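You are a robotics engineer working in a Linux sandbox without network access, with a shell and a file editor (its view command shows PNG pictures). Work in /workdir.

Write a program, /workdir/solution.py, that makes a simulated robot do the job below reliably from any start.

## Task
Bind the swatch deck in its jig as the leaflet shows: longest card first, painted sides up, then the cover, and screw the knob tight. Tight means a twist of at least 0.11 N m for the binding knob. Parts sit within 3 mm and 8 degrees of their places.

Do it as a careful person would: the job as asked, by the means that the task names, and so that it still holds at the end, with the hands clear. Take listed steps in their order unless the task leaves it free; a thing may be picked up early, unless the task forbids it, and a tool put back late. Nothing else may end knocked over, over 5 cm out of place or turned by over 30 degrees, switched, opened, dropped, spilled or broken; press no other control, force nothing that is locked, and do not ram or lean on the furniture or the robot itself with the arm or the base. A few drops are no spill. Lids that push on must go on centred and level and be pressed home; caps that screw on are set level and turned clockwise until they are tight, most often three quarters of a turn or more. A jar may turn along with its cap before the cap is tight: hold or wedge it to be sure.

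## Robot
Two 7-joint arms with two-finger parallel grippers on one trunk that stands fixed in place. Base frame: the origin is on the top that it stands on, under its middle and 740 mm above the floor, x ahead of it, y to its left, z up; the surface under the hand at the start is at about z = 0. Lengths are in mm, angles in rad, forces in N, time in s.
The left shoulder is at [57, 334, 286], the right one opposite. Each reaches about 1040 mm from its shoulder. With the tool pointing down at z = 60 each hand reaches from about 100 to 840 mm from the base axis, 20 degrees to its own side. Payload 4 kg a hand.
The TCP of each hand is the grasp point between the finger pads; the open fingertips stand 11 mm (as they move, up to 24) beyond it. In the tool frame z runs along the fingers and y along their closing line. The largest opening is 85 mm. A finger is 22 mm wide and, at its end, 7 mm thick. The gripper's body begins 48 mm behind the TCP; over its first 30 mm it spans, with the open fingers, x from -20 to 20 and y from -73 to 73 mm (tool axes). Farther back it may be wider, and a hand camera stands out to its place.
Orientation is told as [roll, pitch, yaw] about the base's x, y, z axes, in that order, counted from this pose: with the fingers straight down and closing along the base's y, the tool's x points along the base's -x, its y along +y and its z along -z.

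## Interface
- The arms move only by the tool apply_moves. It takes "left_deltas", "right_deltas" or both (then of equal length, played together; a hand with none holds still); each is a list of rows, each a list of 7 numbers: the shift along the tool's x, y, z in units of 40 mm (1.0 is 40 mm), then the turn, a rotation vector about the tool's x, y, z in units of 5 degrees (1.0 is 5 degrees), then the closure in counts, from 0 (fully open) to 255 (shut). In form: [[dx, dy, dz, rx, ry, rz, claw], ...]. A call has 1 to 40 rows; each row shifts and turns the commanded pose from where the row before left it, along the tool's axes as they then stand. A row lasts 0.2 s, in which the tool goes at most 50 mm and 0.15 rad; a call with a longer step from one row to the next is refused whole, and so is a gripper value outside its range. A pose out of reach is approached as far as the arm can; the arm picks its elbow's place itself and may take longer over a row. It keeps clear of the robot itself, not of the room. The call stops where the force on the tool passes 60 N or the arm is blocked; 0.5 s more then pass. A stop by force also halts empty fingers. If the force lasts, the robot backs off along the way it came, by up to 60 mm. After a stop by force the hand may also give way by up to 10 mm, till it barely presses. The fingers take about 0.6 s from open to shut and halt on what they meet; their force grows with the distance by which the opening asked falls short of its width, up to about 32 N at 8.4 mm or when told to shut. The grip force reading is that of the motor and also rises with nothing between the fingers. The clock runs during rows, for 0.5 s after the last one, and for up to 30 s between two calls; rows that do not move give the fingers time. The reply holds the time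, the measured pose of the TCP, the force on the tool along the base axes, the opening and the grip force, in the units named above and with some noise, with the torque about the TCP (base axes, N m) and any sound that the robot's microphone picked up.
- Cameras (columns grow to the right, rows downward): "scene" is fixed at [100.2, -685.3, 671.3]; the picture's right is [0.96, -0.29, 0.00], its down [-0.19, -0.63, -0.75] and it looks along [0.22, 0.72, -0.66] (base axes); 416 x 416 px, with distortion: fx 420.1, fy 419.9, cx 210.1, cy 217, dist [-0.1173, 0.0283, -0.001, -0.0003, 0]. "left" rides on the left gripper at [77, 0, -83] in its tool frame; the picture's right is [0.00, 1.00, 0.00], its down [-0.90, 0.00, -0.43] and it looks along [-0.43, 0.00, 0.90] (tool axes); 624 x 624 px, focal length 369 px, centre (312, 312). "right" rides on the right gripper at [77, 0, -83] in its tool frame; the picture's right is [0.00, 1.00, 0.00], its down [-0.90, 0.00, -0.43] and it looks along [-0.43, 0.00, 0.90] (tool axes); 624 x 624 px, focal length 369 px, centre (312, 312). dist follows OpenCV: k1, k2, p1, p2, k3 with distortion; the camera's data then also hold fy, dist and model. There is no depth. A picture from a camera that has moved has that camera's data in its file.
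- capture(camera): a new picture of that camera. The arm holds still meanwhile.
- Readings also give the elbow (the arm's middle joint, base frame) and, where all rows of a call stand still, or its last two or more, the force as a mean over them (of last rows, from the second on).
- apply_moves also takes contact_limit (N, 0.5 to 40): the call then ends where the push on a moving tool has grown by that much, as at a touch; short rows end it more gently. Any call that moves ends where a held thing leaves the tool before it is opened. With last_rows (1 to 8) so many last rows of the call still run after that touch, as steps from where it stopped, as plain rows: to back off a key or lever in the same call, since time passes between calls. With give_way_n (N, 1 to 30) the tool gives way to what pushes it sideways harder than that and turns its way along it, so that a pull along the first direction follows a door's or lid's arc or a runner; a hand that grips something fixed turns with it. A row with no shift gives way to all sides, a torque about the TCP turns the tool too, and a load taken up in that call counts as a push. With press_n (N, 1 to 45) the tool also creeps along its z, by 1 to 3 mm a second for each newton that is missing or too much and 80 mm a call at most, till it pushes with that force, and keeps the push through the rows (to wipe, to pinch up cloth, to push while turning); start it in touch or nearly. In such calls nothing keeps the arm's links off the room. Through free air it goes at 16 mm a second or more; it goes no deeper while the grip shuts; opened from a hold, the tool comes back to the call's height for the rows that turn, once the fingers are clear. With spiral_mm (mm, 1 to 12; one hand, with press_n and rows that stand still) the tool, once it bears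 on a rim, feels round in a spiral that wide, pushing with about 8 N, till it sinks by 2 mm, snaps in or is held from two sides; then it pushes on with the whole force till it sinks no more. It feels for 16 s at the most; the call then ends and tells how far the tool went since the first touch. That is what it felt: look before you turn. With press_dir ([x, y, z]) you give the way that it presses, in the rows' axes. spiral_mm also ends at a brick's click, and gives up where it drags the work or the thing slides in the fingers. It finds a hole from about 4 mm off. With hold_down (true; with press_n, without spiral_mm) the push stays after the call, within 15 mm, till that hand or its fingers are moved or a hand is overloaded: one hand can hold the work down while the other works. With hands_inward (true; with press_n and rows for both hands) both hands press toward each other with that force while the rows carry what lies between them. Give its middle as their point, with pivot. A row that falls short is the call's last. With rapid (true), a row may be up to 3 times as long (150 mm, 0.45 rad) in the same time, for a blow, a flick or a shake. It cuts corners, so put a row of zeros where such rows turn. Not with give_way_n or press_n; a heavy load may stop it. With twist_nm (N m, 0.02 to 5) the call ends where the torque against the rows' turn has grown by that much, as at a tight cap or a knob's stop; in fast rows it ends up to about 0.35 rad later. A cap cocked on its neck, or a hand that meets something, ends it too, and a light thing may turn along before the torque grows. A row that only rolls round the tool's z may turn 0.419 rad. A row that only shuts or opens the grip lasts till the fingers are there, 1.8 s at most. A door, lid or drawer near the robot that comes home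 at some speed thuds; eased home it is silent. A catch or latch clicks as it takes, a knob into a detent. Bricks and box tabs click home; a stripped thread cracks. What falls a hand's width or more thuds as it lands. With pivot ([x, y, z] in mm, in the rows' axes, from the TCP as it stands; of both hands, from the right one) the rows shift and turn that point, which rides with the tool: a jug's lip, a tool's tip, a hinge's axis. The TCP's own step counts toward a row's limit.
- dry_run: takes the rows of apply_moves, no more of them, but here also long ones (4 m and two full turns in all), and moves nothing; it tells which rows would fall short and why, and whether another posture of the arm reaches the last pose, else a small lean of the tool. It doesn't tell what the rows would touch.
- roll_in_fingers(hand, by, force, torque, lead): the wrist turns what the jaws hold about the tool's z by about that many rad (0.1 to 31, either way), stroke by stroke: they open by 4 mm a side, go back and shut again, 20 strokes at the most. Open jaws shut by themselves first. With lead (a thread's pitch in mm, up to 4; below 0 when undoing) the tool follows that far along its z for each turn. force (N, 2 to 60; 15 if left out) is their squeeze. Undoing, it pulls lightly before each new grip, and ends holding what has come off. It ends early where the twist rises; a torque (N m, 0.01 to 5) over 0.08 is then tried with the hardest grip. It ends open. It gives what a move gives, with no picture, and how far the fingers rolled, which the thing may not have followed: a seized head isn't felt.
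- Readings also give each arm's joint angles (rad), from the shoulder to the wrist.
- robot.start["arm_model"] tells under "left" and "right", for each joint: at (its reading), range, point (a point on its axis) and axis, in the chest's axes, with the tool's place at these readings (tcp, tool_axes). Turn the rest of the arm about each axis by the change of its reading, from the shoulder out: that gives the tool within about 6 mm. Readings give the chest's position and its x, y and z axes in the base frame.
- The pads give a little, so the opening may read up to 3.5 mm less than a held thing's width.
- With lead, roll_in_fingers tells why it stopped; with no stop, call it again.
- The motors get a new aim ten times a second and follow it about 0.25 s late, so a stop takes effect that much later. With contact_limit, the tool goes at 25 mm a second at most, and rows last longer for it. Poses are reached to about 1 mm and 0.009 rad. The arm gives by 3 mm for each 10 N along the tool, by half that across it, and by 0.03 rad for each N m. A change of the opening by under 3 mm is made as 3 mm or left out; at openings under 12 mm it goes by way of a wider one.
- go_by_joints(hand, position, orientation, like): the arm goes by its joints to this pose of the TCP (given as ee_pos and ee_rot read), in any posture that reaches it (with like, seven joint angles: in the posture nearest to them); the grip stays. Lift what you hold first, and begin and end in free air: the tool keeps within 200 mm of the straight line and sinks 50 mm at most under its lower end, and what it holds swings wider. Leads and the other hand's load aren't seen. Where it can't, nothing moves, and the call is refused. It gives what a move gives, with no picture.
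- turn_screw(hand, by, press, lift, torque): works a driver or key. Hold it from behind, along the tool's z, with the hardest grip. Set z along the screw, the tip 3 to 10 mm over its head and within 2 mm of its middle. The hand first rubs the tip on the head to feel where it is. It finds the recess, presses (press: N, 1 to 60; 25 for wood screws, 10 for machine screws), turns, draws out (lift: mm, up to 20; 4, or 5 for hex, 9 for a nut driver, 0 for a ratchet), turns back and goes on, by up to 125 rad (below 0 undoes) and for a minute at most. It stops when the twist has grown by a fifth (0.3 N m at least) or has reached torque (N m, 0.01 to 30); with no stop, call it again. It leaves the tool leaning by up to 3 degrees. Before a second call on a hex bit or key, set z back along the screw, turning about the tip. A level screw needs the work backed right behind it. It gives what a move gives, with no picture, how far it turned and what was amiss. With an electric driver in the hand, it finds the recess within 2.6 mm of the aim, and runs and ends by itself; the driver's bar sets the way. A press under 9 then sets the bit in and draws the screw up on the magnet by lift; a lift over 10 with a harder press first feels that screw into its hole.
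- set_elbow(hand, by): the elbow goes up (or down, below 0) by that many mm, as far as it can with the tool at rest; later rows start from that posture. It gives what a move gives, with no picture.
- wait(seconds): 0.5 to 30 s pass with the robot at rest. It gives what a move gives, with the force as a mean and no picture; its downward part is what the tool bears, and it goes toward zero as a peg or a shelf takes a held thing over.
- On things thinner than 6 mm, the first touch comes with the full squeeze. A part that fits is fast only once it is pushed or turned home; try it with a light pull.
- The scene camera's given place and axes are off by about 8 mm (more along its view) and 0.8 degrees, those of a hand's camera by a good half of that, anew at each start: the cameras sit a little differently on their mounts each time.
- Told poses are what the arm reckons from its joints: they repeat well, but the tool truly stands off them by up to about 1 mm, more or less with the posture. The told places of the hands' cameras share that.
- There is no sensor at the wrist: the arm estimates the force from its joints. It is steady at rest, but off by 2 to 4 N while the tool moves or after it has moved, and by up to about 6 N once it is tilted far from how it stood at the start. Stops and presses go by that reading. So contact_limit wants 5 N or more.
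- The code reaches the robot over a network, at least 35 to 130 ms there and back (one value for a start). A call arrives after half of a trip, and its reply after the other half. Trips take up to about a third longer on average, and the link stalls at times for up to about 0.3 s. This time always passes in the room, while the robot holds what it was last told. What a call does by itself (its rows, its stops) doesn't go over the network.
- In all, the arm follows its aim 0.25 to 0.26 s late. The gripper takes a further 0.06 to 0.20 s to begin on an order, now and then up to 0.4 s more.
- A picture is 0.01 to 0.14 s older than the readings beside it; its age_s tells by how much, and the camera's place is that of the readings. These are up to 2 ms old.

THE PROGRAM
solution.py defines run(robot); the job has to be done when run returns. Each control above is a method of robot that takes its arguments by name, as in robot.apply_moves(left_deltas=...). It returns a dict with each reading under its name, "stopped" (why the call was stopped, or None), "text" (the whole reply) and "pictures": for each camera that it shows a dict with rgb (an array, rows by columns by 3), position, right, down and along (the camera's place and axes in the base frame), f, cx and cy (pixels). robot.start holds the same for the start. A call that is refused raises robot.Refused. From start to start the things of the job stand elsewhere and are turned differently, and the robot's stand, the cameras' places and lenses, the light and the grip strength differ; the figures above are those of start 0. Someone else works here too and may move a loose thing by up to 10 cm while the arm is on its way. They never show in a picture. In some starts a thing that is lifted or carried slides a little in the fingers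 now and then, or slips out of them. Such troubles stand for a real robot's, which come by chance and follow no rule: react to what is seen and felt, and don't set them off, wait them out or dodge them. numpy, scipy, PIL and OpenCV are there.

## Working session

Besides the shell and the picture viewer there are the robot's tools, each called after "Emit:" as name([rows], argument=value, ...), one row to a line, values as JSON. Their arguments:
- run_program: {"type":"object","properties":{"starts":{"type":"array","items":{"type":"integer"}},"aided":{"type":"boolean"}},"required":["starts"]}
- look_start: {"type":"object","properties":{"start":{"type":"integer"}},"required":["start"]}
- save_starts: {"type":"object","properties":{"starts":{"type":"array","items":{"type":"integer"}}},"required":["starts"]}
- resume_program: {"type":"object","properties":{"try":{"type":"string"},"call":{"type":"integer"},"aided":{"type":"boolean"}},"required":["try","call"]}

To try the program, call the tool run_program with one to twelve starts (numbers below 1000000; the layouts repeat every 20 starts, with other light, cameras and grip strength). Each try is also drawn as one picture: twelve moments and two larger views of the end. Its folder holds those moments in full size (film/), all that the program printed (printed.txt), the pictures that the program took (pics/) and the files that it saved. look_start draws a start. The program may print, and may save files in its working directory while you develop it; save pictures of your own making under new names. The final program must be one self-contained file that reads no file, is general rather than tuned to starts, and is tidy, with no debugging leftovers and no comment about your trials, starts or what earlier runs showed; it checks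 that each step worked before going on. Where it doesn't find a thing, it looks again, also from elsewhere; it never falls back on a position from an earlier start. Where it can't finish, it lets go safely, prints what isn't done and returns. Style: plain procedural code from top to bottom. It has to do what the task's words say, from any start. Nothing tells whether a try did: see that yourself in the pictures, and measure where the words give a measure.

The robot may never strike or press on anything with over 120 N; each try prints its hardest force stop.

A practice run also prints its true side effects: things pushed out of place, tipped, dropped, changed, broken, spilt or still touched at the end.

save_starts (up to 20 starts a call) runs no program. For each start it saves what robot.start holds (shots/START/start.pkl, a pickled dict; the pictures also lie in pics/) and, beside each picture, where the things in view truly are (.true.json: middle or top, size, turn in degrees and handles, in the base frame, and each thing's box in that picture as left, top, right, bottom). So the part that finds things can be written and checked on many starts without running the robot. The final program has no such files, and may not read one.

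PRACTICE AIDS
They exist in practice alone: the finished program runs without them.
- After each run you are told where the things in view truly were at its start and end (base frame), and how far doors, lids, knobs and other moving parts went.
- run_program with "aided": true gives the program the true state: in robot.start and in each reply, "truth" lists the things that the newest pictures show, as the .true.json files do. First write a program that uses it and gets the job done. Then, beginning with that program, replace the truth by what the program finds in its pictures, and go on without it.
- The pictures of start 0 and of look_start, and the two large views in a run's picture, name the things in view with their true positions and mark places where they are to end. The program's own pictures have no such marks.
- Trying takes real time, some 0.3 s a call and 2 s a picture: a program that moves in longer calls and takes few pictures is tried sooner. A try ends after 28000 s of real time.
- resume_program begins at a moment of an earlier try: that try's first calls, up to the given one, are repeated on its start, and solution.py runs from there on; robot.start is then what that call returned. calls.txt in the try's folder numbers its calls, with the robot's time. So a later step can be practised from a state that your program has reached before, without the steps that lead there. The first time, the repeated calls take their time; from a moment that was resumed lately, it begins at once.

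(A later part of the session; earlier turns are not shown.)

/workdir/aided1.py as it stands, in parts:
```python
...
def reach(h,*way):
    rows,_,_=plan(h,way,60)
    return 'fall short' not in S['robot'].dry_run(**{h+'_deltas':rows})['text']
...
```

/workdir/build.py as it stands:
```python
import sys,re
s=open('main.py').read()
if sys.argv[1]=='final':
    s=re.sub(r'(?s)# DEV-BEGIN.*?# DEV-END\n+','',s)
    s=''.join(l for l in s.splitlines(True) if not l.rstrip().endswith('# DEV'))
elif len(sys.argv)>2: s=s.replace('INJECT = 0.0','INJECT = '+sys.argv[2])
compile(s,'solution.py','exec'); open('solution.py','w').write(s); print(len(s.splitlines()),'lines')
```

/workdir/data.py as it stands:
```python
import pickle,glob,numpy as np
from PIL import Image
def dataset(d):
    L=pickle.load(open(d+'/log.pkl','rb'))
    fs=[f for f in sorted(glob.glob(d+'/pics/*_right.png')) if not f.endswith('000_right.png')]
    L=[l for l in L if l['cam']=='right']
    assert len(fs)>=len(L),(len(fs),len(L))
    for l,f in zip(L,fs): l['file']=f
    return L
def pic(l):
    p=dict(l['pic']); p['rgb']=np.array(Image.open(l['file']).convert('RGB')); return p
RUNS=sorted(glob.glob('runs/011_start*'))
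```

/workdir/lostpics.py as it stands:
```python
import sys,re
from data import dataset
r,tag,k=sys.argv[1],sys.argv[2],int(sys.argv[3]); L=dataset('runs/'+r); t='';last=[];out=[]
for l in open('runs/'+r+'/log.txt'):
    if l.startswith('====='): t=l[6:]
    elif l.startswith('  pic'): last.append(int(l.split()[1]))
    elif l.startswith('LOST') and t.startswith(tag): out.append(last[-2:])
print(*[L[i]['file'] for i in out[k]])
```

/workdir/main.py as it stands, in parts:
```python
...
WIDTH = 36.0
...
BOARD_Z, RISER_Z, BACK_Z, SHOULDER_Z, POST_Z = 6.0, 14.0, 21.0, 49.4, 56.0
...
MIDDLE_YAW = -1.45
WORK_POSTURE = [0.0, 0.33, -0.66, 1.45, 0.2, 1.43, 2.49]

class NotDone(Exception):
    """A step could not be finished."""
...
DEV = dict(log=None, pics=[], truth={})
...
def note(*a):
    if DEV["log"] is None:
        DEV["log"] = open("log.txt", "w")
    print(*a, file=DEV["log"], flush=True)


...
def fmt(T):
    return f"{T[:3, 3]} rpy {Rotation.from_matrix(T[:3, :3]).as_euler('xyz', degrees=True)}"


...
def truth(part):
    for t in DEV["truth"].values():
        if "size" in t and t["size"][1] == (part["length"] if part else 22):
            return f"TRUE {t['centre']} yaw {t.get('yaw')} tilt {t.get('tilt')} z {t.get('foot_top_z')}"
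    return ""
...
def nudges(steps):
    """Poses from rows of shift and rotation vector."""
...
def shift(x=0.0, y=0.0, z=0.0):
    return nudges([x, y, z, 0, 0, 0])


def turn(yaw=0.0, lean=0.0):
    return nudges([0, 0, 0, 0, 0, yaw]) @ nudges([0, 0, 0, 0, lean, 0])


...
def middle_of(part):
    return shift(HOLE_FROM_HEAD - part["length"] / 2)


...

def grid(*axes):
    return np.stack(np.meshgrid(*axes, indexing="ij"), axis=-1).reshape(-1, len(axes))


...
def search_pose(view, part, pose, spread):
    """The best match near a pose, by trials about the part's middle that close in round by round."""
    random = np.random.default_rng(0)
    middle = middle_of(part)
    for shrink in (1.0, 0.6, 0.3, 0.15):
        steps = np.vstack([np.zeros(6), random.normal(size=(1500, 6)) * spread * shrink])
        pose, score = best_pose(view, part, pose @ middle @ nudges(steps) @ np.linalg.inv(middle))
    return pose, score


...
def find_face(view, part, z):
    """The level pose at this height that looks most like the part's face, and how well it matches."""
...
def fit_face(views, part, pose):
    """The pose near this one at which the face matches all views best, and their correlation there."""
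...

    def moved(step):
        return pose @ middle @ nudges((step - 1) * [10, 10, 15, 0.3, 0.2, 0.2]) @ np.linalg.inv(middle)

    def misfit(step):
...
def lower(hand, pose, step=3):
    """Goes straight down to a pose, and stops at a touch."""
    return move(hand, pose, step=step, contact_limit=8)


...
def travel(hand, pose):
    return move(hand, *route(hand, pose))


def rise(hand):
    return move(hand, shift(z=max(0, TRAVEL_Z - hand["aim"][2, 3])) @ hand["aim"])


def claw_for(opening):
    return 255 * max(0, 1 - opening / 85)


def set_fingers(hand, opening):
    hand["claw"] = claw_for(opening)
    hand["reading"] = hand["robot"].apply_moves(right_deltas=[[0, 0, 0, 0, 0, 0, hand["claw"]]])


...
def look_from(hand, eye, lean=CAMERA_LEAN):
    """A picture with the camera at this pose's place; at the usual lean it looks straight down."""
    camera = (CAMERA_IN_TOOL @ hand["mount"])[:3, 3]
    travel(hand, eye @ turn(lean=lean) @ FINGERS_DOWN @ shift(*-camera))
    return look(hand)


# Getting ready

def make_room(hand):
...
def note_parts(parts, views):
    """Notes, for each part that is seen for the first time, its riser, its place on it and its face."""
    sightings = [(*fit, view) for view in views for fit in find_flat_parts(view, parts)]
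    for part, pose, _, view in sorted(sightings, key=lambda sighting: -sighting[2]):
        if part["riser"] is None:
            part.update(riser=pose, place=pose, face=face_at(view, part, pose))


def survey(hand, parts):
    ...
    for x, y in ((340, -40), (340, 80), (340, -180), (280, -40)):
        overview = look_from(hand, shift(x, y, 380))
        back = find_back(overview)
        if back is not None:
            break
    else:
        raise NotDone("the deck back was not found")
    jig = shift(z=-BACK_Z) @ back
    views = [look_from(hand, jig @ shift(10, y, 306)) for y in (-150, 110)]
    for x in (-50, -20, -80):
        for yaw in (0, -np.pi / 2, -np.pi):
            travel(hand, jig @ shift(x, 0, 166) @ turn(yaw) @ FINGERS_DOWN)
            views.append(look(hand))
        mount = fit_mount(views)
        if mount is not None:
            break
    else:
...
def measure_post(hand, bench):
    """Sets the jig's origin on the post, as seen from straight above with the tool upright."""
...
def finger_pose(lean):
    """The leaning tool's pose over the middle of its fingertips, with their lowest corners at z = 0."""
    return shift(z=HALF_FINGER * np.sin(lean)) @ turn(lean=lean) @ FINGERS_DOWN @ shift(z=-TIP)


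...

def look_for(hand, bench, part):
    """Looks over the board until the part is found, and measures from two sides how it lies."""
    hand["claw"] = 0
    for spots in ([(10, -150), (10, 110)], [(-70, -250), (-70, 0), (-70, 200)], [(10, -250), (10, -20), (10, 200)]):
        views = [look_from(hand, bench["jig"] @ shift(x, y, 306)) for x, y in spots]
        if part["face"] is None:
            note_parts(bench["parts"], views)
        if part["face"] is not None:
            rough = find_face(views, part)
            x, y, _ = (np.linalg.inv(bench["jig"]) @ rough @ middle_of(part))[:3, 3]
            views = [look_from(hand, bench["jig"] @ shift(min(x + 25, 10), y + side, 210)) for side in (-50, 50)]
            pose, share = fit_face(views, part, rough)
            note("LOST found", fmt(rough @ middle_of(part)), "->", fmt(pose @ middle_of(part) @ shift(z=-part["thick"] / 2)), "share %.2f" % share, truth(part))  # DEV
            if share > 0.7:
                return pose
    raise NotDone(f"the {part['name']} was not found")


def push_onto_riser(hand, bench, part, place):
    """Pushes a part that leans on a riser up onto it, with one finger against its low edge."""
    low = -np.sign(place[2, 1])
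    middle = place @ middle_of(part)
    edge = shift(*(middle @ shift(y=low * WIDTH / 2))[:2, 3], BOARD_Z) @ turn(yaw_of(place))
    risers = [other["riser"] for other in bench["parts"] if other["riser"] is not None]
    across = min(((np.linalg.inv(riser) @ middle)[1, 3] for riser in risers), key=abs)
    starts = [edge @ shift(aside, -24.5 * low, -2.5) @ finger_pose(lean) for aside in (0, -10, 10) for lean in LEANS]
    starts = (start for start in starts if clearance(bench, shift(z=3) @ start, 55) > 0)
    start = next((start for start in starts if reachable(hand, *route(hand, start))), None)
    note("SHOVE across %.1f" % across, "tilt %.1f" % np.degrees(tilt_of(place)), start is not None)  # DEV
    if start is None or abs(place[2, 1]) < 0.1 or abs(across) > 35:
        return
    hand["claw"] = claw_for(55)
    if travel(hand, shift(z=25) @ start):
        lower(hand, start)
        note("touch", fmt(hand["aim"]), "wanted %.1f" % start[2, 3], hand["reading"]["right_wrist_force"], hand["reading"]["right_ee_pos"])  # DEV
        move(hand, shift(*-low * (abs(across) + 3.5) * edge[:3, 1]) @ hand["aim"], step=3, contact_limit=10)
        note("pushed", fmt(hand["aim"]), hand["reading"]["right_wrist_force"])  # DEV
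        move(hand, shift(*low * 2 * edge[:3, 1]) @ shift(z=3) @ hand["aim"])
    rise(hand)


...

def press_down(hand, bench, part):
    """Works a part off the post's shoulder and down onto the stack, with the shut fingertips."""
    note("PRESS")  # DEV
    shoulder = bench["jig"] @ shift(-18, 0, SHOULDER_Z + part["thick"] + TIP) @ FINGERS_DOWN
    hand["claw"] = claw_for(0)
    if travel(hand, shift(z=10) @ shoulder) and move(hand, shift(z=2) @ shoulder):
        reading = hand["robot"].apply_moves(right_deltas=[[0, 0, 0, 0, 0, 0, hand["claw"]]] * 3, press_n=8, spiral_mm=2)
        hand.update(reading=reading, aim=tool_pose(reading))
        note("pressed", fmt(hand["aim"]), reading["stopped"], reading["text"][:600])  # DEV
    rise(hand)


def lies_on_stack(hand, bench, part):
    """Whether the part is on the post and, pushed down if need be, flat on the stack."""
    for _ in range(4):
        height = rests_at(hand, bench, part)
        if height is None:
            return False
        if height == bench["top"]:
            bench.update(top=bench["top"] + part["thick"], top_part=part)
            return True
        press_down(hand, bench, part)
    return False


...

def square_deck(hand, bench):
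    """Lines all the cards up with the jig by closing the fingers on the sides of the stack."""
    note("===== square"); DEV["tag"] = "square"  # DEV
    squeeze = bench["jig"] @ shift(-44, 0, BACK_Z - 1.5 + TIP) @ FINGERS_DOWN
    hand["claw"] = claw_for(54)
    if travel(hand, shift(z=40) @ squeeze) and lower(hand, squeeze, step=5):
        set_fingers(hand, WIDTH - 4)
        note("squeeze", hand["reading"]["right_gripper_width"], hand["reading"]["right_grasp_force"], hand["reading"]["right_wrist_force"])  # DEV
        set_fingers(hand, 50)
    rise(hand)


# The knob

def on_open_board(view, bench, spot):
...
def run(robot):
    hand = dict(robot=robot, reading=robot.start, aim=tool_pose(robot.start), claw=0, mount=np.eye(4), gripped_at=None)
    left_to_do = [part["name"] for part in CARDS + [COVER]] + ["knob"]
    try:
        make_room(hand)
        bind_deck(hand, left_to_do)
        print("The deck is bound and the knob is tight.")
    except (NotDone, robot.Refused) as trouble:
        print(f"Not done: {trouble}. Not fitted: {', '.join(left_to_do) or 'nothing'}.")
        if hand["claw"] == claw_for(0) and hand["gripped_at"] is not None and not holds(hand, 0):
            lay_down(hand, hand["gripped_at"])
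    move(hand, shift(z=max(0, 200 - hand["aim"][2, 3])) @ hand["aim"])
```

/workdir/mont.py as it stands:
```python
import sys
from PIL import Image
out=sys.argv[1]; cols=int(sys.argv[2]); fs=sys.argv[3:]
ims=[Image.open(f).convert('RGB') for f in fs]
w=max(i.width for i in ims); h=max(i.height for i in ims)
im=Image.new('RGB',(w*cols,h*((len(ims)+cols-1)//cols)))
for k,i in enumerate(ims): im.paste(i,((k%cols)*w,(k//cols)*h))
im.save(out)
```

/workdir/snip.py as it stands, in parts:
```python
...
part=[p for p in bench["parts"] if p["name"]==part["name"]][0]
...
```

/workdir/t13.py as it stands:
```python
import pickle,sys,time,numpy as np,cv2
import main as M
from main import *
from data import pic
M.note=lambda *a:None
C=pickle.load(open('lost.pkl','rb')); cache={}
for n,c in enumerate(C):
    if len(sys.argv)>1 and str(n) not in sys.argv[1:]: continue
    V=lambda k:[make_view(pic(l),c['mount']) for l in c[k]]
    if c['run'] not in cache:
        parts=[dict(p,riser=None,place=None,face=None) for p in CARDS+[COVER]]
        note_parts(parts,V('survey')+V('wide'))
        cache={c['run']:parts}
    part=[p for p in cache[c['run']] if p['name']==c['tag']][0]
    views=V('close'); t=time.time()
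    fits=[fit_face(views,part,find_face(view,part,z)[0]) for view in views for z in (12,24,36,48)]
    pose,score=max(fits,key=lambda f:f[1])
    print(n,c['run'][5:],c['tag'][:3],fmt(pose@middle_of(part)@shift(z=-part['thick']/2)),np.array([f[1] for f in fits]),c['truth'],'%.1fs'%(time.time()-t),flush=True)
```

```bash
cd /workdir && sed -e 's/fits=\[fit_face.*/fits=[fit_face(views,part,find_face(view,part,z)[0]@middle_of(part)@turn(lean=lean)@np.linalg.inv(middle_of(part))) for view in views for z,lean in ((10,0),(20,0),(40,-.2),(50,-.15))]/' t13.py > t14.py && python3 t14.py 0 5 14 24 25 26 27 30
```

```text
0 029_start33 162 [260.66 -92.75  12.24] rpy [-18.48   0.27  -0.04] [0.95 0.95 0.26 0.25 0.95 0.95 0.04 0.07] ([260.0, -92.0, 13.0], -90.0, 20.0) 13.3s
5 029_start33 114 [350.97  95.18   6.62] rpy [-1.11  0.49 -0.52] [0.97 0.97 0.29 0.08 0.97 0.61 0.33 0.3 ] ([350.0, 96.0, 7.0], -90.0, 0.0) 12.6s
14 029_start34 162 [ 289.31 -134.76   14.9 ] rpy [-20.6    0.83  -0.13] [0.93 0.93 0.11 0.06 0.93 0.93 0.06 0.08] ([288.0, -135.0, 16.0], -90.0, 21.0) 13.6s
24 030_start37 130 [271.4   51.01  45.89] rpy [ -0.97 -11.65  -2.01] [0.19 0.44 0.79 0.79 0.34 0.44 0.79 0.34] None 12.9s
25 030_start37 130 [271.48  51.04  45.89] rpy [ -0.69 -11.73  -2.01] [0.26 0.36 0.8  0.8  0.42 0.41 0.8  0.8 ] None 12.8s
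26 030_start37 130 [271.22  51.04  46.48] rpy [  0.25 -12.07  -2.01] [0.21 0.42 0.83 0.21 0.38 0.41 0.33 0.84] None 13.0s
27 030_start37 130 [271.17  51.03  46.09] rpy [ -0.17 -11.87  -1.88] [0.21 0.29 0.8  0.56 0.3  0.42 0.8  0.8 ] None 13.1s
30 030_start42 90  [343.31  44.84  46.62] rpy [-0.47 -5.62  0.77] [0.19 0.49 0.93 0.93 0.26 0.93 0.93 0.93] None 13.6s
```

```bash
cd /workdir && python3 - <<'E'
s=open('main.py').read()
def rep(a,b):
    global s
    assert s.count(a)==1,(s.count(a),a)
    s=s.replace(a,b)
def between(a,b,new):
    global s
    i=s.index(a); j=s.index(b,i); s=s[:i]+new+s[j:]
rep('''def grid(*axes):''','''def about_middle(part, nudge):
    """A change of a part's pose that is given about its middle."""
    return middle_of(part) @ nudge @ np.linalg.inv(middle_of(part))


def grid(*axes):''')
rep('''    random = np.random.default_rng(0)
    middle = middle_of(part)
''','''    random = np.random.default_rng(0)
''')
rep("pose @ middle @ nudges(steps) @ np.linalg.inv(middle))","pose @ about_middle(part, nudges(steps)))")
rep('''    middle = middle_of(part)

    def moved(step):
        return pose @ middle @ nudges((step - 1) * [10, 10, 15, 0.3, 0.2, 0.2]) @ np.linalg.inv(middle)
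''','''    def moved(step):
        return pose @ about_middle(part, nudges((step - 1) * [10, 10, 15, 0.3, 0.2, 0.2]))
''')
rep('''views = [look_from(hand, jig @ shift(10, y, 306)) for y in (-150, 110)]''','''views = look_over(hand, jig, VIEWPOINTS[0])''')
rep('''# Getting ready
''','''def look_over(hand, jig, spots):
    """Wide views of the board from over these spots, with the open fingers out of the way."""
    hand["claw"] = claw_for(85)
    return [look_from(hand, jig @ shift(x, y, 320), lean=0.35) for x, y in spots]


# Getting ready
''')
rep('''WORK_POSTURE =''','''VIEWPOINTS = ([(-5, -150), (-5, 110)], [(-70, -250), (-70, 0), (-70, 200)], [(-5, -250), (-5, -20), (-5, 200)])
WORK_POSTURE =''')
between('def look_for(','def push_onto_riser(','''def look_for(hand, bench, part):
    """Looks over the board until the part is found, and measures from two sides how it lies."""
    for spots in VIEWPOINTS:
        views = look_over(hand, bench["jig"], spots)
        note_parts(bench["parts"], views)
        if part["face"] is None:
            continue
        rough, _ = max((find_face(view, part, z) for view in views for z in (12, 40)), key=lambda fit: fit[1])
        x, y, _ = (np.linalg.inv(bench["jig"]) @ rough @ middle_of(part))[:3, 3]
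        views = [look_from(hand, bench["jig"] @ shift(min(x + 15, 0), y + side, 220), lean=0.35) for side in (-50, 50)]
        guesses = [find_face(view, part, z)[0] @ about_middle(part, turn(lean=lean))
                   for view in views for z, lean in ((10, 0), (20, 0), (40, -0.2), (50, -0.15))]
        pose, match = max((fit_face(views, part, guess) for guess in guesses), key=lambda fit: fit[1])
        note("LOST found", fmt(rough @ middle_of(part)), "->", fmt(pose @ middle_of(part) @ shift(z=-part["thick"] / 2)), "share %.2f" % match, truth(part))  # DEV
        if match > 0.7:
            return pose
    raise NotDone(f"the {part['name']} was not found")


''')
between('def press_down(','def lies_on_stack(','''def squeeze_stack(hand, bench, along, depth):
    """Closes the fingers on the sides of the stack, which lines up the parts that they reach."""
    squeeze = bench["jig"] @ shift(along, 0, max(bench["top"] - depth, BACK_Z - 1.5)) @ finger_pose(0)
    hand["claw"] = claw_for(50)
    if travel(hand, shift(z=POST_Z + 5 - BACK_Z) @ squeeze) and lower(hand, squeeze, step=5):
        set_fingers(hand, WIDTH - 4)
        note("squeeze", along, hand["reading"]["right_gripper_width"], hand["reading"]["right_grasp_force"], hand["reading"]["right_wrist_force"])  # DEV
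        set_fingers(hand, 50)
    rise(hand)


''')
rep('''    """Whether the part is on the post and, pushed down if need be, flat on the stack."""''','''    """Whether the part is on the post and flat on the stack. One that hangs on the shoulder is centred, and drops."""''')
rep('''        press_down(hand, bench, part)
''','''        note("PRESS")  # DEV
        squeeze_stack(hand, bench, along=-3, depth=10)
''')
between('def square_deck(','# The knob\n','')
rep('''    square_deck(hand, bench)
    measure_post(hand, bench)''','''    note("===== square"); DEV["tag"] = "square"  # DEV
    squeeze_stack(hand, bench, along=-44, depth=30)
    measure_post(hand, bench)''')
rep('''    square_deck(hand, bench)
    look_from''','''    squeeze_stack(hand, bench, along=-44, depth=30)
    look_from''')
open('main.py','w').write(s)
E
grep -n "note_parts" -A6 main.py | sed -n 1,12p; cat rep.py; cat rec.py
```

```text
567:def note_parts(parts, views):
568-    """Notes, for each part that is seen for the first time, its riser, its place on it and its face."""
569-    sightings = [(*fit, view) for view in views for fit in find_flat_parts(view, parts)]
570-    for part, pose, _, view in sorted(sightings, key=lambda sighting: -sighting[2]):
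571-        if part["riser"] is None:
572-            part.update(riser=pose, place=pose, face=face_at(view, part, pose))
573-
--
604:    note_parts(parts, [overview] + views[:2])
605-    note("jig", fmt(back), "found", sum(part["riser"] is not None for part in parts))  # DEV
606-    return dict(jig=shift(z=-BACK_Z) @ back, parts=parts, top=BACK_Z, top_part=BACK)
607-
import sys,glob,re
for r in sorted(glob.glob('runs/%s_start*'%sys.argv[1])):
    tag='';out=[]
    for l in open(r+'/log.txt'):
        if l.startswith('====='): tag=l[6:].strip()[:6]
        elif 'left the tool' in l: out.append(tag+':SLIP'+re.search(r'\[.*?\]',l).group(0))
        elif 'blocked' in l: out.append(tag+':BLOCKED')
        elif 'MOVE' in l and l.rstrip().endswith('None'): out.append(tag+':short')
        elif re.match('MISS|PUT|PRESS|NOT|LOST|SHOVE|UNDO',l): out.append(tag+':'+l.split()[0])
        elif l.startswith('held'):
            c=[float(x) for x in re.findall(r'-?\d+\.\d*',l.split('change')[1])[:6]]
            if abs(c[2])>1.5 or abs(c[4])>2 or abs(c[0])>2: out.append(tag+':slide(x%.1f z%.1f p%.0f)'%(c[0],c[2],c[4]))
    print(r[5:],open(r+'/printed.txt').read().strip()[-60:],'|',' '.join(out))
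import sys,glob,re
for r in sorted(glob.glob('runs/%s*'%sys.argv[1])):
    print('#####',r[5:],open(r+'/printed.txt').read().strip()[-200:][:110]); on=False; tag=''
    f=lambda s:[float(x) for x in re.findall(r'-?\d+\.?\d*',s)]
    for l in open(r+'/log.txt'):
        l=l.strip()
        if l.startswith('====='):
            if on: print()
            tag=l[6:].split(' t ')[0]; on=False
        elif re.match('DROP|LOST|NOT HELD|MISS|PUT|PRESS|UNDO',l) and not on: on=True; print(tag[:5]+':',end=' ')
        if not on: continue
        if l.startswith('LOST'):
            a=f(l.split('->')[1].split('share')[0]); sh=f(l.split('share')[1])[0]; t=f(l.split('TRUE')[1]) if 'TRUE' in l else [0]*5
            print('FOUND(%.0f,%.0f,%.1f r%.0f p%.0f y%.0f sh%.2f err %.1f %.1f %.1f tilt%d)'%(*a,sh,a[0]-t[0],a[1]-t[1],a[2]-t[2],t[4]),end=' ')
        elif l.startswith('grasp'): print('G(%s,%s,%s)'%tuple('%g'%x for x in f(l)),end=' ')
        elif l.startswith('grip'): print('w%g'%f(l)[0],end=' ')
        elif l.startswith('SHOVE'): print(l.replace(' across ','(').replace(' tilt ',',')+')',end=' ')
        elif l.startswith('MOVE'): print('stop' if 'touch' in l or 'contact' in l else 'left' if 'left the' in l else 'MOVE:'+l[-25:],end=' ')
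        elif re.match('DROP|NOT HELD|MISS|PUT|PRESS|UNDO|roll|seat',l): print(l.split()[0],end=' ')
    print()
```

```bash
cd /workdir && sed -i 's/shift(min(x + 15, 0), y + side, 220)/shift(min(x + 25, 10), y + side, 220)/' main.py && cp main.py main_v5.py && python3 build.py dev 0.35
```

```text
1032 lines
```

Emit:
run_program(starts=[48,49,50,51], aided=true)

```text
start 48: the program ran to its end; ended at 354 s after 196 calls; force stops 0; side effects: none; picture: runs/036_start48/film.png
truly, at the start (base frame, mm): umber swatch card middle [354.0, 27.0, 15.0], turned -90.0 degrees; sienna swatch card middle [254.0, -207.0, 15.0], turned -90.0 degrees; sap swatch card middle [362.0, -339.0, 15.0], turned -90.0 degrees; leaf swatch card middle [366.0, 159.0, 15.0], turned -90.0 degrees; viridian swatch card middle [370.0, -141.0, 15.0], turned -90.0 degrees; cerulean swatch card middle [374.0, -273.0, 15.0], turned -90.0 degrees; ultramarine swatch card middle [234.0, 93.0, 15.0], turned -90.0 degrees; violet swatch card middle [382.0, 93.0, 15.0], turned -90.0 degrees; rose swatch card middle [226.0, -273.0, 15.0], turned -90.0 degrees; alizarin swatch card middle [222.0, -141.0, 15.0], turned -90.0 degrees; burnt orange swatch card middle [218.0, 159.0, 15.0], turned -90.0 degrees; gold swatch card middle [214.0, -339.0, 15.0], turned -90.0 degrees; lemon swatch card middle [402.0, -207.0, 15.0], turned -90.0 degrees; deck cover middle [207.0, 27.0, 16.0], turned -90.0 degrees; binding knob middle [429.0, -57.0, 15.0], turned 90.0 degrees; swatch leaflet middle [573.0, -82.0, 133.0], turned -91.0 degrees
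truly, at the end (base frame, mm): umber swatch card middle [302.0, -57.0, 23.0], turned -89.0 degrees; sienna swatch card middle [306.0, -57.0, 25.0], turned -90.0 degrees; sap swatch card middle [310.0, -57.0, 27.0], turned -90.0 degrees; leaf swatch card middle [356.0, 113.0, 13.0], turned -90.0 degrees; viridian swatch card middle [370.0, -141.0, 15.0], turned -90.0 degrees; cerulean swatch card middle [374.0, -273.0, 15.0], turned -90.0 degrees; ultramarine swatch card middle [234.0, 97.0, 17.0], turned -92.0 degrees; violet swatch card middle [382.0, 96.0, 17.0], turned -91.0 degrees; rose swatch card middle [226.0, -273.0, 15.0], turned -90.0 degrees; alizarin swatch card middle [222.0, -141.0, 15.0], turned -90.0 degrees; burnt orange swatch card middle [218.0, 159.0, 15.0], turned -90.0 degrees; gold swatch card middle [214.0, -339.0, 15.0], turned -90.0 degrees; lemon swatch card middle [402.0, -207.0, 15.0], turned -90.0 degrees; deck cover middle [207.0, 27.0, 16.0], turned -90.0 degrees; binding knob middle [429.0, -57.0, 15.0], turned 90.0 degrees; blue t-shirt middle [283.0, 325.0, 24.0], its own corners (two of the hem, then the upper outer ends) [[291.0, 295.0, 1.0], [303.0, 317.0, 1.0], [260.0, 374.0, 1.0], [364.0, 309.0, 7.0]], the middle of its top edge [223.0, 324.0, 10.0], 23% lying open
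Not done: the 146 mm card is not on the post. Not fitted: 146 mm card, 138 mm card, 130 mm card, 122 mm card, 114 mm card, 106 mm card, 98 mm card, 90 mm card, 82 mm card, 74 mm card, cover, knob.

start 49: the program ran to its end; ended at 453 s after 272 calls; force stops 0; side effects: none; picture: runs/036_start49/film.png
truly, at the start (base frame, mm): umber swatch card middle [354.0, 27.0, 15.0], turned -90.0 degrees; sienna swatch card middle [254.0, -207.0, 15.0], turned -90.0 degrees; sap swatch card middle [362.0, -339.0, 15.0], turned -90.0 degrees; leaf swatch card middle [366.0, 159.0, 15.0], turned -90.0 degrees; viridian swatch card middle [370.0, -141.0, 15.0], turned -90.0 degrees; cerulean swatch card middle [374.0, -273.0, 15.0], turned -90.0 degrees; ultramarine swatch card middle [234.0, 93.0, 15.0], turned -90.0 degrees; violet swatch card middle [382.0, 93.0, 15.0], turned -90.0 degrees; rose swatch card middle [226.0, -273.0, 15.0], turned -90.0 degrees; alizarin swatch card middle [222.0, -141.0, 15.0], turned -90.0 degrees; burnt orange swatch card middle [218.0, 159.0, 15.0], turned -90.0 degrees; gold swatch card middle [214.0, -339.0, 15.0], turned -90.0 degrees; lemon swatch card middle [402.0, -207.0, 15.0], turned -90.0 degrees; deck cover middle [207.0, 27.0, 16.0], turned -90.0 degrees; binding knob middle [433.0, -21.0, 15.0], turned 104.0 degrees; swatch leaflet middle [574.0, -54.0, 133.0], turned -90.0 degrees
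truly, at the end (base frame, mm): umber swatch card middle [301.0, -57.0, 23.0], turned -90.0 degrees; sienna swatch card middle [306.0, -57.0, 25.0], turned -90.0 degrees; sap swatch card middle [310.0, -57.0, 27.0], turned -90.0 degrees; leaf swatch card middle [314.0, -56.0, 29.0], turned -90.0 degrees; viridian swatch card middle [318.0, -57.0, 31.0], turned -90.0 degrees; cerulean swatch card middle [369.0, -250.0, 12.0], turned -90.0 degrees; ultramarine swatch card middle [234.0, 93.0, 15.0], turned -90.0 degrees; violet swatch card middle [382.0, 93.0, 15.0], turned -90.0 degrees; rose swatch card middle [226.0, -273.0, 15.0], turned -90.0 degrees; alizarin swatch card middle [222.0, -141.0, 15.0], turned -90.0 degrees; burnt orange swatch card middle [218.0, 159.0, 15.0], turned -90.0 degrees; gold swatch card middle [214.0, -339.0, 15.0], turned -90.0 degrees; lemon swatch card middle [402.0, -207.0, 15.0], turned -90.0 degrees; deck cover middle [207.0, 27.0, 16.0], turned -90.0 degrees; binding knob middle [433.0, -21.0, 15.0], turned 104.0 degrees; swatch leaflet middle [574.0, -54.0, 133.0], turned -90.0 degrees
Not done: the 130 mm card is not on the post. Not fitted: 130 mm card, 122 mm card, 114 mm card, 106 mm card, 98 mm card, 90 mm card, 82 mm card, 74 mm card, cover, knob.

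start 50: the program ran to its end; ended at 513 s after 334 calls; force stops 0; side effects: none; picture: runs/036_start50/film.png
truly, at the start (base frame, mm): umber swatch card middle [354.0, 27.0, 15.0], turned -90.0 degrees; sienna swatch card middle [254.0, -207.0, 15.0], turned -90.0 degrees; sap swatch card middle [362.0, -339.0, 15.0], turned -90.0 degrees; leaf swatch card middle [366.0, 159.0, 15.0], turned -90.0 degrees; viridian swatch card middle [370.0, -141.0, 15.0], turned -90.0 degrees; cerulean swatch card middle [374.0, -273.0, 15.0], turned -90.0 degrees; ultramarine swatch card middle [234.0, 93.0, 15.0], turned -90.0 degrees; violet swatch card middle [382.0, 93.0, 15.0], turned -90.0 degrees; rose swatch card middle [226.0, -273.0, 15.0], turned -90.0 degrees; alizarin swatch card middle [222.0, -141.0, 15.0], turned -90.0 degrees; burnt orange swatch card middle [218.0, 159.0, 15.0], turned -90.0 degrees; gold swatch card middle [214.0, -339.0, 15.0], turned -90.0 degrees; lemon swatch card middle [402.0, -207.0, 15.0], turned -90.0 degrees; deck cover middle [207.0, 27.0, 16.0], turned -90.0 degrees; binding knob middle [436.0, -98.0, 15.0], turned 3.0 degrees; swatch leaflet middle [574.0, -54.0, 133.0], turned -91.0 degrees
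truly, at the end (base frame, mm): umber swatch card middle [302.0, -57.0, 23.0], turned -90.0 degrees; sienna swatch card middle [307.0, -57.0, 25.0], turned -90.0 degrees; sap swatch card middle [310.0, -57.0, 27.0], turned -90.0 degrees; leaf swatch card middle [314.0, -56.0, 29.0], turned -90.0 degrees; viridian swatch card middle [318.0, -57.0, 31.0], turned -90.0 degrees; cerulean swatch card middle [323.0, -57.0, 33.0], turned -90.0 degrees; ultramarine swatch card middle [310.0, 0.0, 7.0], turned 90.0 degrees; violet swatch card middle [382.0, 93.0, 15.0], turned -90.0 degrees; rose swatch card middle [226.0, -273.0, 15.0], turned -90.0 degrees; alizarin swatch card middle [222.0, -140.0, 15.0], turned -91.0 degrees; burnt orange swatch card middle [218.0, 159.0, 15.0], turned -90.0 degrees; gold swatch card middle [214.0, -339.0, 15.0], turned -90.0 degrees; lemon swatch card middle [402.0, -207.0, 15.0], turned -90.0 degrees; deck cover middle [207.0, 27.0, 16.0], turned -90.0 degrees; binding knob middle [436.0, -98.0, 15.0], turned 3.0 degrees; swatch leaflet middle [574.0, -54.0, 133.0], turned -91.0 degrees
Not done: the 122 mm card was not found. Not fitted: 122 mm card, 114 mm card, 106 mm card, 98 mm card, 90 mm card, 82 mm card, 74 mm card, cover, knob.

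start 51: the program ran to its end; ended at 778 s after 507 calls; force stops 0; side effects: none; picture: runs/036_start51/film.png
truly, at the start (base frame, mm): umber swatch card middle [354.0, -23.0, 15.0], turned -90.0 degrees; sienna swatch card middle [254.0, -257.0, 15.0], turned -90.0 degrees; sap swatch card middle [362.0, -389.0, 15.0], turned -90.0 degrees; leaf swatch card middle [366.0, 109.0, 15.0], turned -90.0 degrees; viridian swatch card middle [370.0, -191.0, 15.0], turned -90.0 degrees; cerulean swatch card middle [374.0, -323.0, 15.0], turned -90.0 degrees; ultramarine swatch card middle [234.0, 43.0, 15.0], turned -90.0 degrees; violet swatch card middle [382.0, 43.0, 15.0], turned -90.0 degrees; rose swatch card middle [226.0, -323.0, 15.0], turned -90.0 degrees; alizarin swatch card middle [222.0, -191.0, 15.0], turned -90.0 degrees; burnt orange swatch card middle [218.0, 109.0, 15.0], turned -90.0 degrees; gold swatch card middle [214.0, -389.0, 15.0], turned -90.0 degrees; lemon swatch card middle [402.0, -257.0, 15.0], turned -90.0 degrees; deck cover middle [207.0, -23.0, 16.0], turned -90.0 degrees; binding knob middle [429.0, -107.0, 15.0], turned 90.0 degrees; swatch leaflet middle [570.0, -130.0, 133.0], turned -90.0 degrees
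truly, at the end (base frame, mm): umber swatch card middle [303.0, -108.0, 23.0], turned -89.0 degrees; sienna swatch card middle [307.0, -108.0, 25.0], turned -89.0 degrees; sap swatch card middle [310.0, -107.0, 27.0], turned -90.0 degrees; leaf swatch card middle [314.0, -107.0, 29.0], turned -90.0 degrees; viridian swatch card middle [318.0, -107.0, 31.0], turned -90.0 degrees; cerulean swatch card middle [323.0, -107.0, 32.0], turned -90.0 degrees; ultramarine swatch card middle [326.0, -107.0, 34.0], turned -90.0 degrees; violet swatch card middle [330.0, -107.0, 36.0], turned -90.0 degrees; rose swatch card middle [335.0, -106.0, 38.0], turned -90.0 degrees; alizarin swatch card middle [339.0, -106.0, 40.0], turned -91.0 degrees; burnt orange swatch card middle [343.0, -107.0, 42.0], turned -90.0 degrees; gold swatch card middle [330.0, -146.0, 14.0], turned -96.0 degrees; lemon swatch card middle [402.0, -257.0, 15.0], turned -90.0 degrees; deck cover middle [207.0, -23.0, 16.0], turned -90.0 degrees; binding knob middle [429.0, -107.0, 15.0], turned 90.0 degrees; swatch leaflet middle [570.0, -130.0, 133.0], turned -90.0 degrees
Not done: the 82 mm card is not on the post. Not fitted: 82 mm card, 74 mm card, cover, knob.
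```

```bash
cd /workdir && python3 rec.py 036 | cut -c1-1100; grep -h "^jig .*found" runs/036*/log.txt | cut -c1-100; python3 mont.py m.png 4 $(python3 lostpics.py 036_start48 "146" 0) $(python3 lostpics.py 036_start49 "130" 0) $(python3 lostpics.py 036_start50 "122" 0) $(python3 lostpics.py 036_start51 "82" 0); python3 -c "
from PIL import Image
im=Image.open('m.png'); im.resize((im.width*2//3,im.height*2//3),Image.LANCZOS).save('m.png')"
```

```text
##### 036_start48 Not done: the 146 mm card is not on the post. Not fitted: 146 mm card, 138 mm card, 130 mm card, 122 mm card, 
146 m: DROP NOT FOUND(357,112,12.9 r-19 p0 y-1 sh0.95 err 0.5 -0.7 -0.1 tilt20) SHOVE(20.4,18.9 False) FOUND(356,112,12.5 r-18 p0 y-1 sh0.94 err 0.4 -0.9 -0.5 tilt20) SHOVE(20.2,18.1 False) FOUND(356,112,13.0 r-19 p0 y-1 sh0.95 err 0.4 -0.7 -0.0 tilt20) SHOVE(20.4,18.6 False) FOUND(356,112,12.9 r-18 p-0 y-1 sh0.95 err 0.4 -0.7 -0.1 tilt20) SHOVE(20.4,18.4 False) FOUND(357,112,13.1 r-19 p0 y-1 sh0.94 err 0.5 -0.8 0.1 tilt20) SHOVE(20.4,18.6 False) FOUND(356,112,13.0 r-19 p-0 y-1 sh0.94 err 0.3 -0.8 -0.0 tilt20) SHOVE(20.3,18.6 False) FOUND(356,112,12.4 r-18 p0 y-1 sh0.94 err 0.4 -0.7 -0.6 tilt20) SHOVE(20.5,17.9 False) 
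##### 036_start49 Not done: the 130 mm card is not on the post. Not fitted: 130 mm card, 122 mm card, 114 mm card, 106 mm card, 
162 m: DROP NOT FOUND(257,-201,14.9 r0 p-0 y-0 sh0.97 err 0.2 -0.8 -0.1 tilt0) G(8,0,0) w36.1 
130 m: DROP NOT FOUND(370,-251,11.5 r-13 p0 y0 sh0.94 err 1.0 -1.0 -0.5 tilt14) SHOVE(22.5,13.1 False) FOUND(370,-251,11.3 r-13 p0 y0 sh0.95 err 1.0 -0.9 -0.7 tilt14) SHOVE(22.6,13.1 False) FOUND(370,-251,11.7 r-13 p-0 y0 sh0.95 err 1.0 -0.8 -0.3 tilt14) SHOVE(22.7,13.4 False) FOUND(370,-251,11.4 r-13 p0 y0 sh0.95 err 1.1 -0.9 -0.6 tilt14) SHOVE(22.6,13.3 False) FOUND(370,-251,11.3 r-13 p0 y0 sh0.94 err 1.1 -0.8 -0.7 tilt14) SHOVE(22.7,13.3 False) FOUND(370,-251,12.0 r-14 p-0 y0 sh0.95 err 1.1 -0.7 0.0 tilt14) SHOVE(22.7,13.5 False) FOUND(370,-251,11.7 r-13 p0 y0 sh0.95 err 1.0 -0.9 -0.3 tilt14) SHOVE(22.6,13.2 False) 
##### 036_start50 Not done: the 122 mm card was not found. Not fitted: 122 mm card, 114 mm card, 106 mm card, 98 mm card, 90 mm 
162 m: DROP NOT FOUND(264,-181,10.8 r-12 p0 y1 sh0.94 err 0.4 0.7 -0.2 tilt13) SHOVE(25.0,12.4 True) FOUND(264,-200,14.4 r0 p0 y-1 sh0.93 err -0.1 1.1 -0.6 tilt0) G(8,0,0) w35.9 
154 m: DROP NOT FOUND(362,-337,14.7 r0 p0 y1 sh0.97 err -0.4 0.8 -0.3 tilt0) G(8,0,0) w35.9 
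130 m: DROP NOT FOUND(375,-271,15.1 r1 p-0 y0 sh0.97 err 0.7 1.3 0.1 tilt0) G(8,0,0) w35.9 
122 m: DROP NOT FOUND(379,94,14.7 r-1 p0 y-0 sh0.60 err 68.9 93.8 7.7 tilt180) FOUND(380,93,10.2 r-17 p1 y-0 sh0.51 err 69.8 92.6 3.2 tilt180) FOUND(379,94,14.8 r-1 p1 y-0 sh0.61 err 68.8 93.8 7.8 tilt180) 
##### 036_start51 Not done: the 82 mm card is not on the post. Not fitted: 82 mm card, 74 mm card, cover, knob.
154 m: DROP NOT FOUND(315,-119,43.2 r3 p-12 y-3 sh0.91 err 0.4 1.1 -0.8 tilt13) G(8,0,0) w36 
146 m: DROP NOT FOUND(365,110,15.2 r0 p0 y0 sh0.98 err -0.0 0.8 0.2 tilt0) G(8,0,0) w36 
130 m: DROP NOT FOUND(349,-212,11.4 r13 p0 y1 sh0.93 err 0.8 0.9 -0.6 tilt15) SHOVE(-22.2,12.6 True) MOVE:far along as the tool got FOUND(349,-201,13.7 r22 p0 y0 sh0.91 err 0.7 1.0 -0.3 tilt24) SHOVE(-11.3,22.1 True) MOVE:far along as the tool got FOUND(349,-197,15.3 r-0 p-0 y0 sh0.98 err 0.6 1.0 0.3 tilt0) G(8,0,0) w36 
98 mm: DROP NOT 
82 mm: DROP NOT FOUND(330,-146,13.2 r21 p0 y-6 sh0.91 err -0.1 0.3 -0.8 tilt21) SHOVE(42.9,20.6 False) FOUND(330,-146,12.4 r21 p1 y-6 sh0.91 err -0.2 0.3 -1.6 tilt21) SHOVE(42.9,20.6 False) FOUND(330,-146,12.7 r20 p1 y-6 sh0.91 err -0.3 0.2 -1.3 tilt21) SHOVE(42.9,20.5 False) FOUND(330,-146,13.1 r21 p0 y-6 sh0.91 err -0.0 0.1 -0.9 tilt21) SHOVE(42.8,20.7 False) FOUND(330,-146,13.2 r21 p0 y-6 sh0.91 err -0.3 0.4 -0.8 tilt21) SHOVE(43.0,20.7 False) FOUND(330,-146,13.2 r20 p0 y-6 sh0.91 err -0.2 0.2 -0.8 tilt21) SHOVE(42.8,20.4 False) FOUND(330,-146,12.5 r20 p1 y-6 sh0.92 err -0.2 0.2 -1.5 tilt21) SHOVE(42.9,20.5 False) 
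jig [375.71 -57.41  21.  ] rpy [0.   0.   0.14] found 14
jig [375.61 -57.68  21.  ] rpy [ 0.    0.   -0.08] found 14
jig [375.5  -55.85  21.  ] rpy [0.   0.   0.03] found 14
jig [ 375.7  -105.98   21.  ] rpy [ 0.    0.   -0.07] found 14
```

View /workdir/m.png

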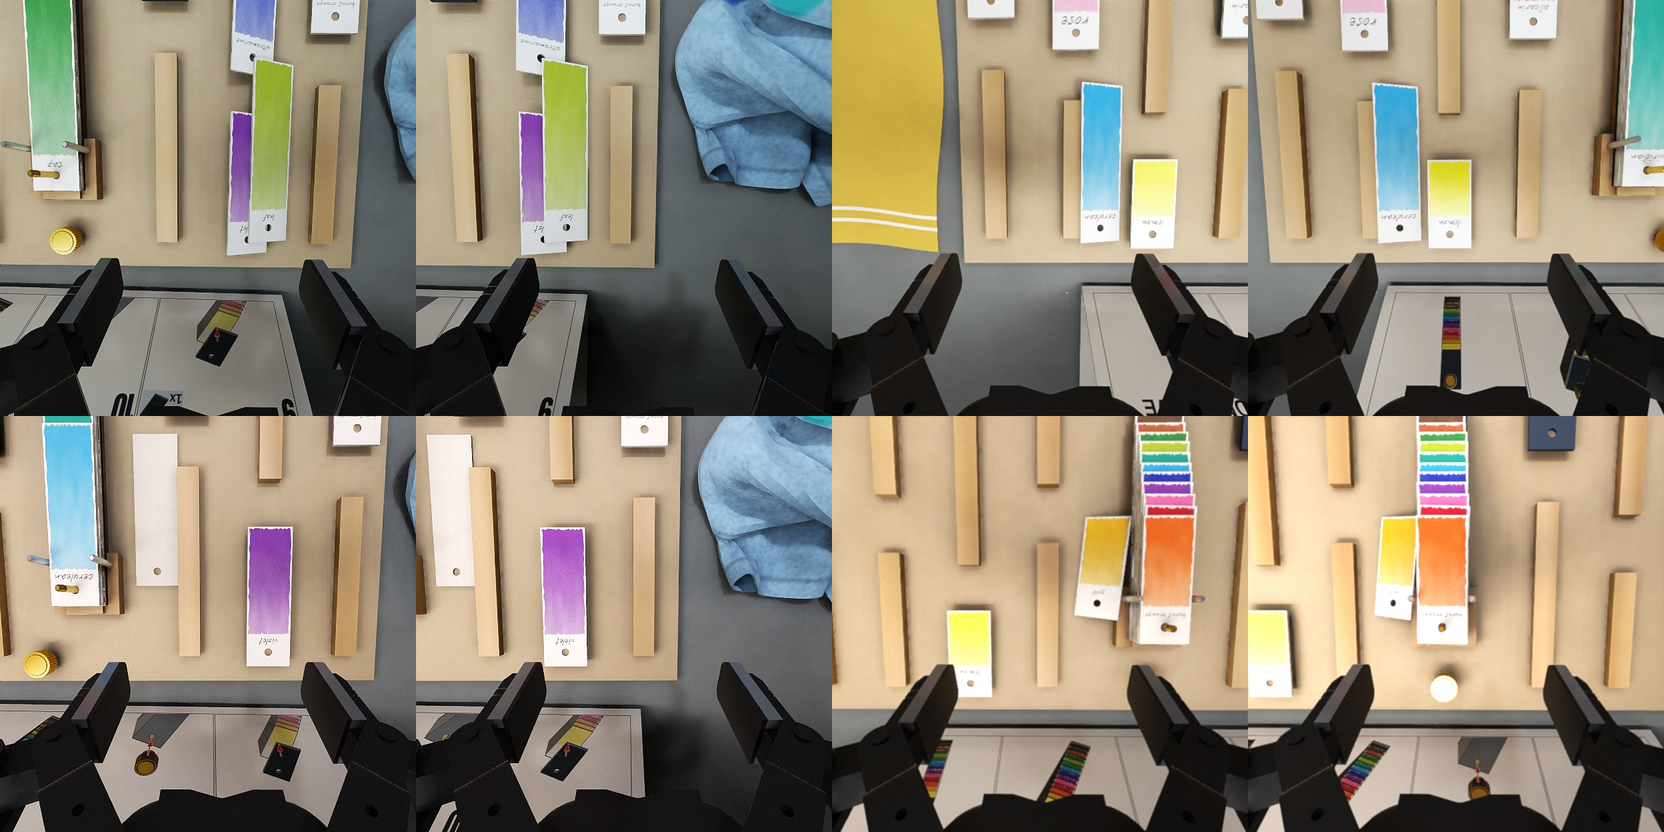

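```bash
cd /workdir
for r in 011 014 015 016 030; do python3 rep.py $r 2>/dev/null | cut -d'|' -f1,2 | sed -e 's/The deck is bound and the knob is tight.//' | grep -i "slip\|slide" | cut -c1-330; done; sed -n 74,83p runs/030_start37/log.txt | cut -c1-250
```

```text
015_start15  | 154 mm:slide(x0.0 z-5.6 p0) 154 mm:slide(x0.0 z-5.6 p0) 130 mm:slide(x-0.3 z-2.6 p2) 74 mm :MISS 74 mm :MISS 74 mm :MISS 74 mm :PUT 74 mm :SLIP[ 387.84 -207.73   50.71] cover:slide(x0.6 z-2.4 p2)
016_start23  | 146 mm:slide(x0.1 z-2.2 p-0)
030_start36  | 154 mm:slide(x0.3 z-5.5 p0) 154 mm:slide(x0.2 z-6.0 p0) 90 mm :slide(x0.0 z0.3 p-3) 90 mm :slide(x-0.2 z-4.3 p1)
030_start37  | 130 mm:slide(x-0.2 z-5.0 p-0) 130 mm:SLIP[272.81  42.88  82.44] 130 mm:NOT 130 mm:LOST 130 mm:LOST 130 mm:short 130 mm:LOST 130 mm:SHOVE 130 mm:LOST 130 mm:slide(x-1.0 z2.2 p-2)
030_start39  | 98 mm :slide(x-0.3 z-3.2 p0) 74 mm :PRESS cover :slide(x2.3 z-0.6 p-0)
030_start40  | 154 mm:slide(x0.5 z-1.7 p-0)
030_start41  | 154 mm:LOST 154 mm:slide(x-1.5 z3.9 p-3) 90 mm :slide(x0.3 z-1.6 p-2) 74 mm :slide(x1.2 z-2.1 p-1) 74 mm :PRESS 74 mm :short 74 mm :PRESS 74 mm :short
030_start42  | 146 mm:short 146 mm:LOST 146 mm:slide(x-1.8 z6.6 p-4) 90 mm :PRESS 90 mm :short 90 mm :PRESS 90 mm :short 90 mm :PRESS 90 mm :short 90 mm :PRESS 90 mm :LOST 90 mm :slide(x-0.8 z-1.8 p0)
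030_start43  | 114 mm:slide(x0.4 z-2.5 p-0)
grasp depth 8.0 aside 0.0 lean 0
  pic 27 t 155.3
lying [ 377.3 -172.2   16. ] rpy [-0.01  0.04  0.03] score 1.00 share 1.00 
grip 36.0 19.5 short by 0.3
  pic 28 t 163.9
held 0.2 [324.85  44.02  68.82] rpy [ 0.09 -0.17  0.42] change [-0.18  0.35 -4.98] rpy [ 0.1  -0.1  -0.13] score 0.96 share 0.99 
   MOVE [272.81  42.88  82.44] rpy [-0.09  0.17  0.24] err [ 0.51 -0.68  0.04] [-1.56 -3.   -4.86] [1.3, -0.3, 0.0] stopped in row 2 (right hand): the held thing left the tool; the commanded pose is now the measured one
  pic 29 t 167.5
NOT HELD 0.0 
  pic 30 t 172.3
```

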